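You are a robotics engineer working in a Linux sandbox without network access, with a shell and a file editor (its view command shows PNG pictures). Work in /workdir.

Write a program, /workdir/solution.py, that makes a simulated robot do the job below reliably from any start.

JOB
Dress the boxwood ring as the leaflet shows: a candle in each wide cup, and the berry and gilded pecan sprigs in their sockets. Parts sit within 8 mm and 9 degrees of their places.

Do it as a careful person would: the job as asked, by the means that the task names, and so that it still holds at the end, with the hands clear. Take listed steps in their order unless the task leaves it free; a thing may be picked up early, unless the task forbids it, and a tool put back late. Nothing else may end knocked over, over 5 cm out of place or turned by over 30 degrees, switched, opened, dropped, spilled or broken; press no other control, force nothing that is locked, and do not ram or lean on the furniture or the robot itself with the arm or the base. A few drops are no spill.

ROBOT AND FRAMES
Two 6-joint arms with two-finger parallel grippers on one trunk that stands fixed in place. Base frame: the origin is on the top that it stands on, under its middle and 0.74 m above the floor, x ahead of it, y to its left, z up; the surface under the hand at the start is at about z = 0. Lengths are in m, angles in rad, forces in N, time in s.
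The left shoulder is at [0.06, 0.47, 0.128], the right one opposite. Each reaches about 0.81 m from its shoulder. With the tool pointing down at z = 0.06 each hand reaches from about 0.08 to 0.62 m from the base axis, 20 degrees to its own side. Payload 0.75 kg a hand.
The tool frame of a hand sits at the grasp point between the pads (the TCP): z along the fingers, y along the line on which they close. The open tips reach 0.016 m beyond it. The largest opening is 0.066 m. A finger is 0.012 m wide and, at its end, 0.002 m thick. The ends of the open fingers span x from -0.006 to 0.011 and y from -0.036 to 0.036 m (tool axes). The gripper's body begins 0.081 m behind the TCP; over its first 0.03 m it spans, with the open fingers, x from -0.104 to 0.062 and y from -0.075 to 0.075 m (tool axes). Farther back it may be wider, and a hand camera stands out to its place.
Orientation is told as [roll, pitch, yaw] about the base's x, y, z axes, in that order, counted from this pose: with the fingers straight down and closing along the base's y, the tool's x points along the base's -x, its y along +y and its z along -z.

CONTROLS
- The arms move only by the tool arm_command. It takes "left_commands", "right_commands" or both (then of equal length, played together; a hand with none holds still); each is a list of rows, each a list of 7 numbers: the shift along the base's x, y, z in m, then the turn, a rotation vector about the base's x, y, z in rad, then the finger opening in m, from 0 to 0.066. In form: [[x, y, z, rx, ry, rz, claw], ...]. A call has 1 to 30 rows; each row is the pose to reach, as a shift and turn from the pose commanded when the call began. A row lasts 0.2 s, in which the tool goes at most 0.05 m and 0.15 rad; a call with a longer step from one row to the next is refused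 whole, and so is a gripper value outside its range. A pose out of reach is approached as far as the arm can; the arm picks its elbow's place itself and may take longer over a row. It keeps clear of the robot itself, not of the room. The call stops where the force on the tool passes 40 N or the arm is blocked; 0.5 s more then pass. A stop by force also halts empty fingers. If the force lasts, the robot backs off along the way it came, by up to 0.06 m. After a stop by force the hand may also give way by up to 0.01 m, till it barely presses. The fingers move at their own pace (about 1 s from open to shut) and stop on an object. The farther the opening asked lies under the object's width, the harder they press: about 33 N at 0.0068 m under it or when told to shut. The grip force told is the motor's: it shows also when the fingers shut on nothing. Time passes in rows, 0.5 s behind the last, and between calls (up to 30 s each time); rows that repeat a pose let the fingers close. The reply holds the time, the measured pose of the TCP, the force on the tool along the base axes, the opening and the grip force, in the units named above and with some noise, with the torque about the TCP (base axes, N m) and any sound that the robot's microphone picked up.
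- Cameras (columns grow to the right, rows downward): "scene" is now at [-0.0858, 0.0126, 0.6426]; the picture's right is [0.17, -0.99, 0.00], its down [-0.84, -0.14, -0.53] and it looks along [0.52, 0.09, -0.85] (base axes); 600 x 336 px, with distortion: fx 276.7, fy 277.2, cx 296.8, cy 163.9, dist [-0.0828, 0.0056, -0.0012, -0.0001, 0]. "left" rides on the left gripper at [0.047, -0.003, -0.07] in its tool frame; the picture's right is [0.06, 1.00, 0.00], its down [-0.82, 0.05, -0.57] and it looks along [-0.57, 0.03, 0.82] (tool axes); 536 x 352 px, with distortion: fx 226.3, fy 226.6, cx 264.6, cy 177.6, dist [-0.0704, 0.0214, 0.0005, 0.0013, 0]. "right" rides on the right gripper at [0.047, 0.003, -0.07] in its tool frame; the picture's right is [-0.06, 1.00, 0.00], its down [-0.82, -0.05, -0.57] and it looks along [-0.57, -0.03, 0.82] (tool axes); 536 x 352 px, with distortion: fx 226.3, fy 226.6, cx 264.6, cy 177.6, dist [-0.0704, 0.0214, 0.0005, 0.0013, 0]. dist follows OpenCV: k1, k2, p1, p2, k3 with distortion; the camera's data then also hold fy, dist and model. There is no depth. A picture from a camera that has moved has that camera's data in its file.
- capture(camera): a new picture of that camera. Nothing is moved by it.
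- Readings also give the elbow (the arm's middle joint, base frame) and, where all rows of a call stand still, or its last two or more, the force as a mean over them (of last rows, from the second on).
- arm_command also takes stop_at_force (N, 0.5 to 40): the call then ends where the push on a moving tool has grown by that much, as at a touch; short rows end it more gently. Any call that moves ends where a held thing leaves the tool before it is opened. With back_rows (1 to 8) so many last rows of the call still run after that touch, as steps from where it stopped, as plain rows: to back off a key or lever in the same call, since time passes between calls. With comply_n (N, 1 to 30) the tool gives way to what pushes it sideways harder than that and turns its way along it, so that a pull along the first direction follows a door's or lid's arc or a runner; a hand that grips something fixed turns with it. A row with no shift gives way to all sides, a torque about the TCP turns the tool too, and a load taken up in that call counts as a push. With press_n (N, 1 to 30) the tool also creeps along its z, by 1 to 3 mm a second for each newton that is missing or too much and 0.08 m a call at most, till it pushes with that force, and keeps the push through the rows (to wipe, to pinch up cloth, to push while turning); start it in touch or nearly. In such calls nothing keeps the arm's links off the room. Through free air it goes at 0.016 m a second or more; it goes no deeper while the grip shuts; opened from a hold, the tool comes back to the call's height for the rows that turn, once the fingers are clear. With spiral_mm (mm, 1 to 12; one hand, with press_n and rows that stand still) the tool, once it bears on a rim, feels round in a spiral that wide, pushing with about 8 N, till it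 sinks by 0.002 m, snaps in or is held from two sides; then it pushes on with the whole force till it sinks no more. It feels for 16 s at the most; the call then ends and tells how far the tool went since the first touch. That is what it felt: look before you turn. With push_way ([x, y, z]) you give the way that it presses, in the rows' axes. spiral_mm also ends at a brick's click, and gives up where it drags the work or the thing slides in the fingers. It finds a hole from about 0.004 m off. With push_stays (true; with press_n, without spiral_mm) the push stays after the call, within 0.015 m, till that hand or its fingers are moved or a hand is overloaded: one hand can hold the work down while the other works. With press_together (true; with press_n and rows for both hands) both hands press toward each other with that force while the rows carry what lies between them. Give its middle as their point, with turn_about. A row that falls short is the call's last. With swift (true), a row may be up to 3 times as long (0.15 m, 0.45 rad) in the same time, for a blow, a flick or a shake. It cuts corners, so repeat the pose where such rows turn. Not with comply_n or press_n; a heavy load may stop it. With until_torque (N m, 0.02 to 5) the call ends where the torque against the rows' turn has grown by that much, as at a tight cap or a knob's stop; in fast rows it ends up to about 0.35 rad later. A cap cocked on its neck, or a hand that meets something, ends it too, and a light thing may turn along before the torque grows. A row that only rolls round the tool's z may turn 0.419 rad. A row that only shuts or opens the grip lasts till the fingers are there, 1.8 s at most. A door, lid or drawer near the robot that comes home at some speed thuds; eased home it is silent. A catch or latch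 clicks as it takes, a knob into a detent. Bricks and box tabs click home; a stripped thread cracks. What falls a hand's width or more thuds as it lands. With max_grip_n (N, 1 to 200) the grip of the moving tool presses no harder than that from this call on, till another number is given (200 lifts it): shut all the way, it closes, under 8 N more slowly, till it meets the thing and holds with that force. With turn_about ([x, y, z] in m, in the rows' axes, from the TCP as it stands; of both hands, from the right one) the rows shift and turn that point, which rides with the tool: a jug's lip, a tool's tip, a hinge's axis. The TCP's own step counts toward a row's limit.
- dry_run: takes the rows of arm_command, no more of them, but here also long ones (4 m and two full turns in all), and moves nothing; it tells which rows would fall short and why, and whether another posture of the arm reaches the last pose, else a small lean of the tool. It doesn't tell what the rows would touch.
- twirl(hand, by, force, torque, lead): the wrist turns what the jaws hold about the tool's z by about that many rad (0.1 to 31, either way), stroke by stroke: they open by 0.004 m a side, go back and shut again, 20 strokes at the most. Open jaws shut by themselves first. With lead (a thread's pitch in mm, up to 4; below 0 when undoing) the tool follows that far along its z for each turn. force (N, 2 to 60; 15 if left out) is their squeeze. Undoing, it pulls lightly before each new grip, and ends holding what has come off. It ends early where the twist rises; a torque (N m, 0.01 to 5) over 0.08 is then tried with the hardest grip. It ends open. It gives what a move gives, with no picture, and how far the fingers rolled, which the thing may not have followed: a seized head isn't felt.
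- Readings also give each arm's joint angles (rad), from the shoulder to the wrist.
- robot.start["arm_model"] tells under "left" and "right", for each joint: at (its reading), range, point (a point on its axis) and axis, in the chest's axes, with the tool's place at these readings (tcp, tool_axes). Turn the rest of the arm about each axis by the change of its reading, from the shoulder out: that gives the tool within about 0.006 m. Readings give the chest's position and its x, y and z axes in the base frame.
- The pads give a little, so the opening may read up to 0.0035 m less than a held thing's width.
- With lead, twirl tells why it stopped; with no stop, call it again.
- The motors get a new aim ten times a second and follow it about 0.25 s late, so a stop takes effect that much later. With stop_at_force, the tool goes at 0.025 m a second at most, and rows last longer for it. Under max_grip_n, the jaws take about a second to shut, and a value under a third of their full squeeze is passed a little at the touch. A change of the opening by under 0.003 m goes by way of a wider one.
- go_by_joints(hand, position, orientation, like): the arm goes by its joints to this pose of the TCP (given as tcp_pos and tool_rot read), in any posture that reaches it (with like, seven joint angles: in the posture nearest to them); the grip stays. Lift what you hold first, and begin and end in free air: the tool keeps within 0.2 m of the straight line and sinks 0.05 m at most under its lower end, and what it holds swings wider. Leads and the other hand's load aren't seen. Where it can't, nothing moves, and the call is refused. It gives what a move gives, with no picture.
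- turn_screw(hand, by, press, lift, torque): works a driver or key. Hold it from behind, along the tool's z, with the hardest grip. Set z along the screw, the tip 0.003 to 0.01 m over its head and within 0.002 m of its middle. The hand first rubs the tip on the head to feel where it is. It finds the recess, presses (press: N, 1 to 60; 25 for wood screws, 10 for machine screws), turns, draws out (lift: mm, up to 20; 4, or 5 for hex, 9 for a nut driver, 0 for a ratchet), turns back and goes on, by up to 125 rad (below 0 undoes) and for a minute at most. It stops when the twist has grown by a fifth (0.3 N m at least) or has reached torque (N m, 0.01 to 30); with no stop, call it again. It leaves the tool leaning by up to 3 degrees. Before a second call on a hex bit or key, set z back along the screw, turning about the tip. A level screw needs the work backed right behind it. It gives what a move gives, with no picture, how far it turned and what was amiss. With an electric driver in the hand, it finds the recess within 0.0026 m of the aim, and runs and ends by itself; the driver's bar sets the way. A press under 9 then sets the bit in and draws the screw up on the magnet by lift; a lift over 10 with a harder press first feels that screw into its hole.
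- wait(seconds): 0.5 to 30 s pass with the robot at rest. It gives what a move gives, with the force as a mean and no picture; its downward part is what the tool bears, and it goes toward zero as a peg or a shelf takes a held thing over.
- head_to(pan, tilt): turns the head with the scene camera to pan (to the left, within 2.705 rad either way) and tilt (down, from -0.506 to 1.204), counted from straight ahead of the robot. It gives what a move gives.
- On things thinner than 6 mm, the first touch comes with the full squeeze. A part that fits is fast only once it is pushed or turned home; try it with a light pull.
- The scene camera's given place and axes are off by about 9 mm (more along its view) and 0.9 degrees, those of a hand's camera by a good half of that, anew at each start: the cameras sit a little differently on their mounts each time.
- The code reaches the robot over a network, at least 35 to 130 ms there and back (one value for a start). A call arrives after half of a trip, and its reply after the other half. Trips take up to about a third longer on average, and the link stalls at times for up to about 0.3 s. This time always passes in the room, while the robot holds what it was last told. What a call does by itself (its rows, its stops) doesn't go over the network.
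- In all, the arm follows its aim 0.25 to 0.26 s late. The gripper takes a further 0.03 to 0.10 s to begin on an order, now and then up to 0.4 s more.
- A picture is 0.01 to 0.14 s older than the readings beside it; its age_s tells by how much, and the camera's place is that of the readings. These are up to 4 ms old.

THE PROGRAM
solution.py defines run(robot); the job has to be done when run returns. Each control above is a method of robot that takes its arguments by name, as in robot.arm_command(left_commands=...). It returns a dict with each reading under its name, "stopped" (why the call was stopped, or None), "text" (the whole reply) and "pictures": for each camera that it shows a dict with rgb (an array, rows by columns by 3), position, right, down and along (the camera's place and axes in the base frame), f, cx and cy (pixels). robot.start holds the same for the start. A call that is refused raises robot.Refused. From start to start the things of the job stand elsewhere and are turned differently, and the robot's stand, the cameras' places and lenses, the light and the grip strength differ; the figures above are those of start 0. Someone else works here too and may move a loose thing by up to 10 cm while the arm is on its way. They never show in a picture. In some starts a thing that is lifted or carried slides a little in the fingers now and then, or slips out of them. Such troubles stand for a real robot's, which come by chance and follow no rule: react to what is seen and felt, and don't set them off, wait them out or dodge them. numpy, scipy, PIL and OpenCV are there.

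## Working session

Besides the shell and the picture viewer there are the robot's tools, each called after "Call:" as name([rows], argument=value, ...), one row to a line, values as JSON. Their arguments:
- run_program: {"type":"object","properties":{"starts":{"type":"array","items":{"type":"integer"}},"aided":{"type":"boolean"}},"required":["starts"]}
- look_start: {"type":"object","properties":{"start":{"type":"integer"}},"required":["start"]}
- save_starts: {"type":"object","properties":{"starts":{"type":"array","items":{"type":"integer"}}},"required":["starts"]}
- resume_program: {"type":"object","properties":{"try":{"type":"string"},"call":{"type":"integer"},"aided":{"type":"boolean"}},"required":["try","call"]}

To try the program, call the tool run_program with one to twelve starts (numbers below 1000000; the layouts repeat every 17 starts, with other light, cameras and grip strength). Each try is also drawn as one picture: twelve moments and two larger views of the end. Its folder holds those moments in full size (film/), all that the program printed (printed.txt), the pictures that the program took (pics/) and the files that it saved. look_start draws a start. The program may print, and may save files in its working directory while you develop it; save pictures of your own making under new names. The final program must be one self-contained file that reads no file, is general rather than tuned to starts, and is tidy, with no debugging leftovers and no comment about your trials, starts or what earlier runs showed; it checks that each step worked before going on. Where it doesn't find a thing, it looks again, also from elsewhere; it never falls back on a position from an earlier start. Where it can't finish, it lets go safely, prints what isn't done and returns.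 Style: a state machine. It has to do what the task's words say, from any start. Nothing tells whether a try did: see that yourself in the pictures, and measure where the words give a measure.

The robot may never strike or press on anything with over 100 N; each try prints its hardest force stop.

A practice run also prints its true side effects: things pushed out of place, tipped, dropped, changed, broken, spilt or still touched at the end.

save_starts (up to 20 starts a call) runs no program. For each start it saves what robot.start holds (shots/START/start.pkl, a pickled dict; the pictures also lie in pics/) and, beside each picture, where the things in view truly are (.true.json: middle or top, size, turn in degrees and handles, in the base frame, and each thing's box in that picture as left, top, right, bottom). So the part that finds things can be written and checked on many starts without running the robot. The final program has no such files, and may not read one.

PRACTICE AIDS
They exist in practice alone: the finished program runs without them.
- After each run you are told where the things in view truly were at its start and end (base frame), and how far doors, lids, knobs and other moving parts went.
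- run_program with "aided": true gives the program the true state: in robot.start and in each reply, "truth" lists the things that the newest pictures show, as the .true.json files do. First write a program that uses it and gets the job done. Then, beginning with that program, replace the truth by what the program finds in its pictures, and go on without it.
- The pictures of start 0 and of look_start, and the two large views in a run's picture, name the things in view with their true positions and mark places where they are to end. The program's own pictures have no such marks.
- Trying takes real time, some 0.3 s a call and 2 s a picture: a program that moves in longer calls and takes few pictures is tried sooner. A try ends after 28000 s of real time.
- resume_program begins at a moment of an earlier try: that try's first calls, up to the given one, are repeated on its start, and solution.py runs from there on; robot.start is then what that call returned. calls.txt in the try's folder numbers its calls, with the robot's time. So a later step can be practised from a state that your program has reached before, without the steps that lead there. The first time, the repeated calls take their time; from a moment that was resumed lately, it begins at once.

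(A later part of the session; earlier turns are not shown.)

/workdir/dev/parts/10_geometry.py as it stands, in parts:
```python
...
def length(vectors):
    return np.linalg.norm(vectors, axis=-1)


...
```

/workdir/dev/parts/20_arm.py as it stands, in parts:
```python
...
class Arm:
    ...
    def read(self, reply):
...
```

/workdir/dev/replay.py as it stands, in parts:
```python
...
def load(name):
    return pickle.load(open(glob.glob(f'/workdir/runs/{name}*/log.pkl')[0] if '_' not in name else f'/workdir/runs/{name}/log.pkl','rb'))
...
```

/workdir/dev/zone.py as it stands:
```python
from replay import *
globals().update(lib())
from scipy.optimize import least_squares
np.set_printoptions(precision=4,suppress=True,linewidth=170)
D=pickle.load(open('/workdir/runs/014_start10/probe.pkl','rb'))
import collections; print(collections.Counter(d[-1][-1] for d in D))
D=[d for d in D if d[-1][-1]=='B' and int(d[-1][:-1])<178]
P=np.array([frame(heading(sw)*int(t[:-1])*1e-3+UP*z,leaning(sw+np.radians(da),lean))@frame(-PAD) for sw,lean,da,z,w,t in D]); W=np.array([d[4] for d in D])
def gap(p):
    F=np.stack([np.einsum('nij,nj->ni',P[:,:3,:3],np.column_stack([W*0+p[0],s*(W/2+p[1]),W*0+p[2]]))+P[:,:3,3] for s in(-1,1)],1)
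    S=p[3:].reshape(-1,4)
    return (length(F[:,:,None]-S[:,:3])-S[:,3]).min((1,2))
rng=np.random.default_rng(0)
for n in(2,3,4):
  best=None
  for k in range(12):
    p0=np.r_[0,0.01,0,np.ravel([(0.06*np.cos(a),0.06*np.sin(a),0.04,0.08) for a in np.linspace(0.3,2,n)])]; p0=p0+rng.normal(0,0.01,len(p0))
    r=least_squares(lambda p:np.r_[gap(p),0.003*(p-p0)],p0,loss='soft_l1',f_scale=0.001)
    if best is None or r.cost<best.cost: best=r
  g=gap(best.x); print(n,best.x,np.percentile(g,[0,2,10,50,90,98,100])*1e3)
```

```bash
cd /workdir/dev; python - <<'EOF'
s=open('zone.py').read().split("def gap(p):")[0]
exec(s)
def gap(p):
    pts=p[4:].reshape(-1,3)
    F=np.stack([np.einsum('nij,nj->ni',P[:,:3,:3],np.column_stack([W*0+a,s*(W/2+b),W*0+c]))+P[:,:3,3] for s in(-1,1) for a,b,c in pts],1)
    d=F-p[:3]
    return (length(np.maximum(d,0))+np.minimum(d.max(2),0)-p[3]).min(1)
rng=np.random.default_rng(0)
for n in(1,2,3,4):
  best=None
  for k in range(14):
    p0=np.r_[0.09,0.09,0.07,0.02,np.ravel([(-0.015,0.03,0.016),(0.015,0.03,0.016),(0,0.01,0.016),(-0.015,-0.005,0.016)][:n])]; p0=p0+rng.normal(0,0.005,len(p0))
    r=least_squares(lambda p:np.r_[gap(p),0.003*(p-p0)],p0,loss='soft_l1',f_scale=0.001)
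    if best is None or r.cost<best.cost: best=r
  g=gap(best.x); print(n,best.x,np.percentile(g,[0,2,10,50,90,98,100])*1e3, [np.median(g[W==w]).round(4) for w in set(W)])
EOF
```

```text
Counter({'B': 434, '6': 6})
1 [0.0525 0.0497 0.0475 0.058  0.0019 0.0091 0.0127] [-12.7025 -10.2455  -7.2726   0.1385   8.151   16.3315  20.8368] [np.float64(0.0004), np.float64(-0.0001), np.float64(-0.0001), np.float64(0.0004)]
2 [ 0.0859  0.0822  0.1034 -0.0102 -0.0258  0.0109  0.0316  0.0032  0.0426  0.0221] [-14.508  -10.5628  -6.9338   0.0191   8.1474  13.7907  25.0707] [np.float64(0.0007), np.float64(-0.0005), np.float64(-0.0004), np.float64(-0.0003)]
3 [ 0.0829  0.0792  0.0968 -0.0075 -0.0377  0.1068 -0.0084  0.0065  0.0402  0.0251 -0.0237  0.0111  0.0348] [-12.0742  -9.4943  -6.6332  -0.0017   6.1682  10.0899  18.3295] [np.float64(0.0009), np.float64(-0.0004), np.float64(-0.0004), np.float64(0.0002)]
4 [ 0.0853  0.0806  0.1047 -0.0153 -0.0117  0.0603 -0.0077  0.0052  0.0416  0.0261 -0.0239  0.0299  0.0261 -0.0289  0.0056  0.0393] [-10.8421  -8.1763  -5.4692  -0.0227   7.1954  12.3118  15.7877] [np.float64(0.0006), np.float64(-0.0005), np.float64(-0.0001), np.float64(0.0001)]
```

```bash
cd /workdir/dev; python - <<'EOF'
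s=open('zone.py').read().split("def gap(p):")[0]
exec(s)
for w in (0.033,0.056):
  print(w)
  for d in sorted([d for d in D if d[4]==w and abs(d[2])>150],key=lambda d:d[0]): print('  sw %.2f lean %.2f da %4.0f z %.3f'%d[:4],d[5],end=' |')
EOF
```

```text
Counter({'B': 434, '6': 6})
0.033
  sw 0.21 lean 0.78 da  155 z 0.057  127B |  sw 0.22 lean 0.42 da  162 z 0.107   78B |  sw 0.24 lean 0.74 da  168 z 0.093  117B |  sw 0.24 lean 0.89 da -163 z 0.053  133B |  sw 0.26 lean 0.45 da -167 z 0.072  129B |  sw 0.27 lean 0.50 da -168 z 0.086  130B |  sw 0.30 lean 0.81 da  152 z 0.076  131B |  sw 0.31 lean 0.60 da -168 z 0.084  131B |  sw 0.32 lean 0.38 da -164 z 0.055  131B |  sw 0.35 lean 0.77 da  168 z 0.065  130B |  sw 0.38 lean 0.35 da -153 z 0.078  135B |  sw 0.38 lean 0.79 da  158 z 0.051  131B |  sw 0.39 lean 0.79 da -163 z 0.054  135B |  sw 0.40 lean 0.42 da -163 z 0.050  132B |  sw 0.43 lean 0.56 da -168 z 0.059  132B |  sw 0.44 lean 0.61 da -159 z 0.074  134B |  sw 0.48 lean 0.88 da -157 z 0.104   82B |  sw 0.52 lean 0.89 da -167 z 0.059  135B |  sw 0.54 lean 0.90 da  167 z 0.081  132B |  sw 0.64 lean 0.85 da  166 z 0.067  133B |  sw 0.65 lean 0.86 da -159 z 0.071  135B |  sw 0.70 lean 0.62 da -162 z 0.059  132B |  sw 0.70 lean 0.84 da -158 z 0.093  127B |  sw 0.92 lean 0.72 da  159 z 0.053  134B |  sw 0.93 lean 0.69 da -167 z 0.091  120B |  sw 0.94 lean 0.55 da -168 z 0.061  124B |  sw 0.95 lean 0.59 da  168 z 0.071  131B |  sw 0.97 lean 0.51 da -156 z 0.065  126B |  sw 1.00 lean 0.85 da -152 z 0.100  104B |  sw 1.01 lean 0.82 da  160 z 0.067  132B |  sw 1.03 lean 0.68 da -167 z 0.088  121B |  sw 1.04 lean 0.65 da -168 z 0.073  122B |  sw 1.07 lean 0.54 da -168 z 0.087  121B |  sw 1.07 lean 0.76 da -161 z 0.074  122B |  sw 1.09 lean 0.64 da -157 z 0.053  123B |  sw 1.13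 lean 0.77 da  167 z 0.103   86B |  sw 1.15 lean 0.80 da -163 z 0.106   80B |  sw 1.20 lean 0.50 da -164 z 0.105   79B |  sw 1.26 lean 0.51 da  163 z 0.085  123B |  sw 1.31 lean 0.59 da  162 z 0.111   77B |  sw 1.36 lean 0.39 da -155 z 0.061  128B |  sw 1.37 lean 0.76 da -164 z 0.056  124B |  sw 1.38 lean 0.50 da  153 z 0.083  121B |  sw 1.42 lean 0.36 da -167 z 0.107   79B |  sw 1.48 lean 0.55 da -161 z 0.102  115B |  sw 1.48 lean 0.52 da  161 z 0.100  109B |  sw 1.50 lean 0.37 da -166 z 0.104   79B |  sw 1.53 lean 0.39 da -168 z 0.064  125B |0.056
  sw 0.22 lean 0.67 da -165 z 0.113   79B |  sw 0.25 lean 0.75 da -168 z 0.097  122B |  sw 0.27 lean 0.57 da -164 z 0.056  133B |  sw 0.28 lean 0.75 da  167 z 0.076  122B |  sw 0.29 lean 0.81 da -155 z 0.071  139B |  sw 0.29 lean 0.81 da -157 z 0.078  138B |  sw 0.30 lean 0.62 da -165 z 0.075  133B |  sw 0.35 lean 0.60 da -163 z 0.099   93B |  sw 0.35 lean 0.69 da -153 z 0.090  138B |  sw 0.37 lean 0.75 da -165 z 0.106   82B |  sw 0.37 lean 0.39 da  168 z 0.106   76B |  sw 0.41 lean 0.67 da  166 z 0.070  126B |  sw 0.50 lean 0.66 da  168 z 0.096  117B |  sw 0.56 lean 0.65 da -150 z 0.111   85B |  sw 0.60 lean 0.58 da -167 z 0.094  125B |  sw 0.63 lean 0.68 da  158 z 0.075  137B |  sw 0.64 lean 0.79 da  156 z 0.077  138B |  sw 0.65 lean 0.87 da -164 z 0.083  134B |  sw 0.68 lean 0.64 da  163 z 0.101   80B |  sw 0.73 lean 0.76 da  151 z 0.088  140B |  sw 0.74 lean 0.51 da -156 z 0.087  134B |  sw 0.79 lean 0.88 da -152 z 0.090  132B |  sw 0.86 lean 0.84 da -156 z 0.087  130B |  sw 0.86 lean 0.61 da  162 z 0.060  135B |  sw 0.86 lean 0.89 da  159 z 0.068  138B |  sw 0.87 lean 0.64 da -153 z 0.098  114B |  sw 0.88 lean 0.80 da  167 z 0.086  133B |  sw 0.90 lean 0.58 da  165 z 0.111   76B |  sw 0.92 lean 0.80 da -157 z 0.061  129B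 |  sw 0.93 lean 0.41 da -153 z 0.050  128B |  sw 0.96 lean 0.87 da  154 z 0.061  139B |  sw 0.97 lean 0.40 da -168 z 0.081  118B |  sw 0.98 lean 0.51 da  164 z 0.111   76B |  sw 1.06 lean 0.50 da -168 z 0.103  102B |  sw 1.07 lean 0.75 da -167 z 0.073  119B |  sw 1.07 lean 0.69 da -155 z 0.115   80B |  sw 1.16 lean 0.86 da  167 z 0.097  105B |  sw 1.16 lean 0.81 da -156 z 0.087  125B |  sw 1.17 lean 0.85 da  157 z 0.066  135B |  sw 1.17 lean 0.71 da  168 z 0.066  129B |  sw 1.21 lean 0.40 da  154 z 0.063  134B |  sw 1.26 lean 0.68 da -165 z 0.058  124B |  sw 1.31 lean 0.67 da  162 z 0.055  128B |  sw 1.32 lean 0.36 da -156 z 0.055  132B |  sw 1.37 lean 0.74 da  160 z 0.100  101B |  sw 1.37 lean 0.38 da  155 z 0.078  128B |  sw 1.38 lean 0.84 da -164 z 0.091  128B |  sw 1.40 lean 0.47 da -161 z 0.088  128B |  sw 1.40 lean 0.47 da  167 z 0.104   78B |  sw 1.47 lean 0.40 da -168 z 0.071  126B |  sw 1.50 lean 0.66 da -162 z 0.066  131B |  sw 1.52 lean 0.67 da  165 z 0.094  114B |  sw 1.53 lean 0.81 da -152 z 0.114   82B |  sw 1.53 lean 0.66 da -168 z 0.100  120B |  sw 1.54 lean 0.50 da -165 z 0.088  129B |  sw 1.54 lean 0.78 da -152 z 0.107   86B |
```

```bash
cd /workdir/dev; python - <<'EOF'
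from replay import *
L=load('014_start10')
for n,kw,r in L:
    if n=='dry_run': print({k:v for k,v in r.items() if k!='truth'}); break
for n,kw,r in L:
    if n=='arm_command': print({k:v for k,v in r.items() if k!='truth'}); break
L=load('011_start0')
print([t for t in L[0][2]['truth']][:3])
print(set(r['text'][-150:] for n,kw,r in load('012_start10') if n=='dry_run' and 'short' not in r['text']))
EOF
python events.py 011 | cut -c1-300 | head -40
```

```text
{'stopped': None, 'text': "right hand would fall short: row 23, 24, 25, 26, 27, 28 (row 23: the arm would meet the robot's body; short by 0.007 m and 0.0 rad; no clear posture reaches the last pose from here)", 'right hand would fall short': "row 23, 24, 25, 26, 27, 28 (row 23: the arm would meet the robot's body; short by 0.007 m and 0.0 rad; no clear posture reaches the last pose from here)", 'pictures': {}}
{'stopped': None, 'text': "time_s: 2.2\nleft_tcp_pos: [0.2876, -0.001, 0.2128]\nleft_tool_rot: [0.025, 0.012, -0.009]\nleft_ft_force: [-1.3, 2.0, -1.3]\nleft_wrist_torque: [-0.09, 0.01, 0.03]\nleft_width: 0.0661\nleft_gripper_force: 0.1\nleft_joint angles: [1.121, 0.745, 0.0, 0.471, 0.002, 1.953, 1.112]\nleft_elbow: [0.1681, 0.2482, 0.3079]\nright_tcp_pos: [0.3707, -0.4413, 0.2489]\nright_tool_rot: [0.002, -0.192, 0.0]\nright_ft_force: [5.7, -0.9, 4.1]\nright_wrist_torque: [0.01, 0.07, 0.03]\nright_width: 0.0661\nright_gripper_force: 0.1\nright_joint angles: [0.103, -0.279, 0.0, 1.81, -0.017, 1.421, 0.103]\nright_elbow: [0.0352, -0.4731, 0.433]\nright joints allow a turn about the tool's z of: [2.793, -3.142]\nchest position: [-0.0, 0.0, 0.128]\nchest axes: [[1.0, 0.0, 0.0], [0.0, 1.0, 0.0], [0.0, 0.0, 1.0]]\nhead pan, tilt: [0.0, 1.049]", 'time_s': 2.2, 'left_tcp_pos': [0.2876, -0.001, 0.2128], 'left_tool_rot':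 [0.025, 0.012, -0.009], 'left_ft_force': [-1.3, 2.0, -1.3], 'left_wrist_torque': [-0.09, 0.01, 0.03], 'left_width': 0.0661, 'left_gripper_force': 0.1, 'left_joint angles': [1.121, 0.745, 0.0, 0.471, 0.002, 1.953, 1.112], 'left_elbow': [0.1681, 0.2482, 0.3079], 'right_tcp_pos': [0.3707, -0.4413, 0.2489], 'right_tool_rot': [0.002, -0.192, 0.0], 'right_ft_force': [5.7, -0.9, 4.1], 'right_wrist_torque': [0.01, 0.07, 0.03], 'right_width': 0.0661, 'right_gripper_force': 0.1, 'right_joint angles': [0.103, -0.279, 0.0, 1.81, -0.017, 1.421, 0.103], 'right_elbow': [0.0352, -0.4731, 0.433], "right joints allow a turn about the tool's z of": [2.793, -3.142], 'chest position': [-0.0, 0.0, 0.128], 'chest axes': [[1.0, 0.0, 0.0], [0.0, 1.0, 0.0], [0.0, 0.0, 1.0]], 'head pan, tilt': [0.0, 1.049], 'pictures': {}}
[{'name': 'boxwood ring', 'centre': [0.256, 0.002, 0.023], 'size': [0.242, 0.238, 0.046], 'yaw': -95.0, 'tilt': 0, 'foot_top_z': [0.0, 0.046]}, {'name': 'berry sprig', 'centre': [0.264, -0.256, 0.046], 'size': [0.042, 0.042, 0.076], 'yaw': -64.0, 'tilt': 0, 'foot_top_z': [0.008, 0.084]}, {'name': 'berry sprig', 'centre': [0.297, -0.322, 0.046], 'size': [0.042, 0.042, 0.076], 'yaw': -64.0, 'tilt': 0, 'foot_top_z': [0.008, 0.084]}]
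set()
== 011_start0
187 206.2 [1.049, 0.213, 0.0, 1.869, -0.045, 0.473, -0.002] [0.1208, -0.3649, 0.409] [0.3099, -0.0445, 0.0955] ['heard: thud']
226 262.5 [0.508, -0.524, 0.0, 2.34, 0.204, 0.86, -0.328] [-0.026, 0.518, 0.4181] [0.2922, 0.3059, 0.169] ['the left upper arm leant on something, up to 33 N', 'stopped in row 10 (left hand): the arm was blocked (upper arm on something outside); the commanded pose is now the measured one']
229 268.1 [0.51, -0.524, 0.0, 2.311, 0.195, 0.86, -0.307] [-0.0261, 0.518, 0.4179] [0.299, 0.3028, 0.18] ['the left upper arm leant on something, up to 36 N', 'stopped in row 10 (left hand): the arm was blocked (upper arm on something outside); the commanded pose is now the measured one']
230 270.7 [0.117, -0.288, 0.0, 1.785, -0.017, 1.417, 0.176] [0.0321, 0.473, 0.433] [0.3744, 0.4365, 0.2602] ['the left upper arm leant on something, up to 11 N']
== 011_start1
240 299.7 [0.328, -0.724, 0.0, 2.463, 0.009, 0.902, -0.003] [-0.0862, 0.52, 0.3918] [0.2848, 0.3919, 0.167] ['the left upper arm leant on something, up to 24 N']
242 301.6 [0.347, -0.586, 0.0, 2.534, -0.003, 0.674, 0.002] [-0.0499, 0.51, 0.4111] [0.306, 0.3812, 0.1269] ['the left upper arm leant on something, up to 26 N']
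== 011_start10
70 85.1 [1.478, 0.326, 0.0, 1.721, -0.052, 0.583, -0.01] [0.074, -0.3182, 0.3928] [0.1131, 0.0445, 0.0817] ['heard: thud']
79 100.3 [1.562, -0.284, 0.0, 2.517, -0.333, 1.37, 2.653] [0.0601, -0.4968, 0.433] [0.1252, -0.3433, 0.0781] ["d out of reach, approached as far as the arm can: row 6 (row 6: the arm would meet the robot's body; short by 0.003 m and 0.0 rad)"]
205 243.6 [1.782, -0.389, 0.0, 2.255, -0.503, 1.37, 1.772] [0.0719, 0.527, 0.428] [0.1066, 0.2385, 0.165] ['the left upper arm leant on something, up to 27 N']
207 245.4 [1.7, -0.344, 0.0, 2.367, -0.55, 1.176, 1.775] [0.066, 0.515, 0.4309] [0.1266, 0.2345, 0.1244] ['the left upper arm leant on something, up to 22 N']
262 303.7 [1.007, 0.305, 0.0, 1.632, 0.464, 0.777, -0.906] [0.1391, 0.346, 0.3959] [0.2826, 0.0009, 0.1214] ["each, approached as far as the arm can: row 1 (row 1: the arm can't take that pose from this posture; short by 0.0 m and 0.07 rad)"]
270 321.6 [0.407, -0.323, 0.0, 2.457, 0.246, 1.475, -2.737] [0.024, 0.4848, 0.431] [0.1581, 0.3748, 0.098] ["d out of reach, approached as far as the arm can: row 2 (row 2: the arm would meet the robot's body; short by 0.005 m and 0.0 rad)"]
== 011_start2
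115 136.7 [0.745, -0.75, 0.0, 2.491, 0.019, 0.937, 0.028] [-0.0578, -0.5792, 0.3881] [0.2225, -0.3159, 0.1587] ['heard: thud, thud']
== 011_start3
89 112.0 [1.012, 0.108, 0.0, 2.026, -0.033, 0.49, 0.003] [0.109, -0.392, 0.4201] [0.2978, -0.0947, 0.0861] ['heard: thud']
260 306.0 [0.288, -0.761, 0.0, 2.62, 0.269, 0.831, -0.466] [-0.097, 0.5161, 0.3861] [0.2529, 0.372, 0.1266] ['the left upper arm leant on something, up to 10 N']
262 307.8 [0.377, -0.557, 0.0, 2.677, 0.307, 0.56, -0.48] [-0.04, 0.5099, 0.414] [0.2708, 0.352, 0.0829] ['the left upper arm leant on something, up to 8 N']
267 313.2 [0.37, -0.623, 0.0, 2.541, 0.232, 0.791, -0.393] [-0.0579, 0.5158, 0.407] [0.2727, 0.3524, 0.1267] ['the left upper arm leant on something, up to 20 N']
269 314.4 [0.401, -0.588, 0.0, 2.477, 0.202, 0.803, -0.351] [-0.047, 0.5163, 0.411] [0.2847, 0.3434, 0.1401] ['the left upper arm leant on something, up to 29 N', 'stopped in row 3 (left hand): the arm was blocked (upper arm on something outside); the commanded pose is now the measured one']
== 011_start5
242 308.3 [0.377, -0.716, 0.0, 2.597, 0.365, 0.897, -0.784] [-0.0811, 0.5259, 0.3941] [0.2329, 0.3417, 0.1245] ['the left upper arm leant on something, up to 29 N']
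244 309.9 [0.412, -0.663, 0.0, 2.485, 0.311, 0.965, -0.667] [-0.0659, 0.5252, 0.401] [0.2458, 0.3344, 0.1471] ['the left upper arm leant on something, up to 29 N', 'stopped in row 3 (left hand): the arm was blocked; the commanded pose is now the measured one']
```

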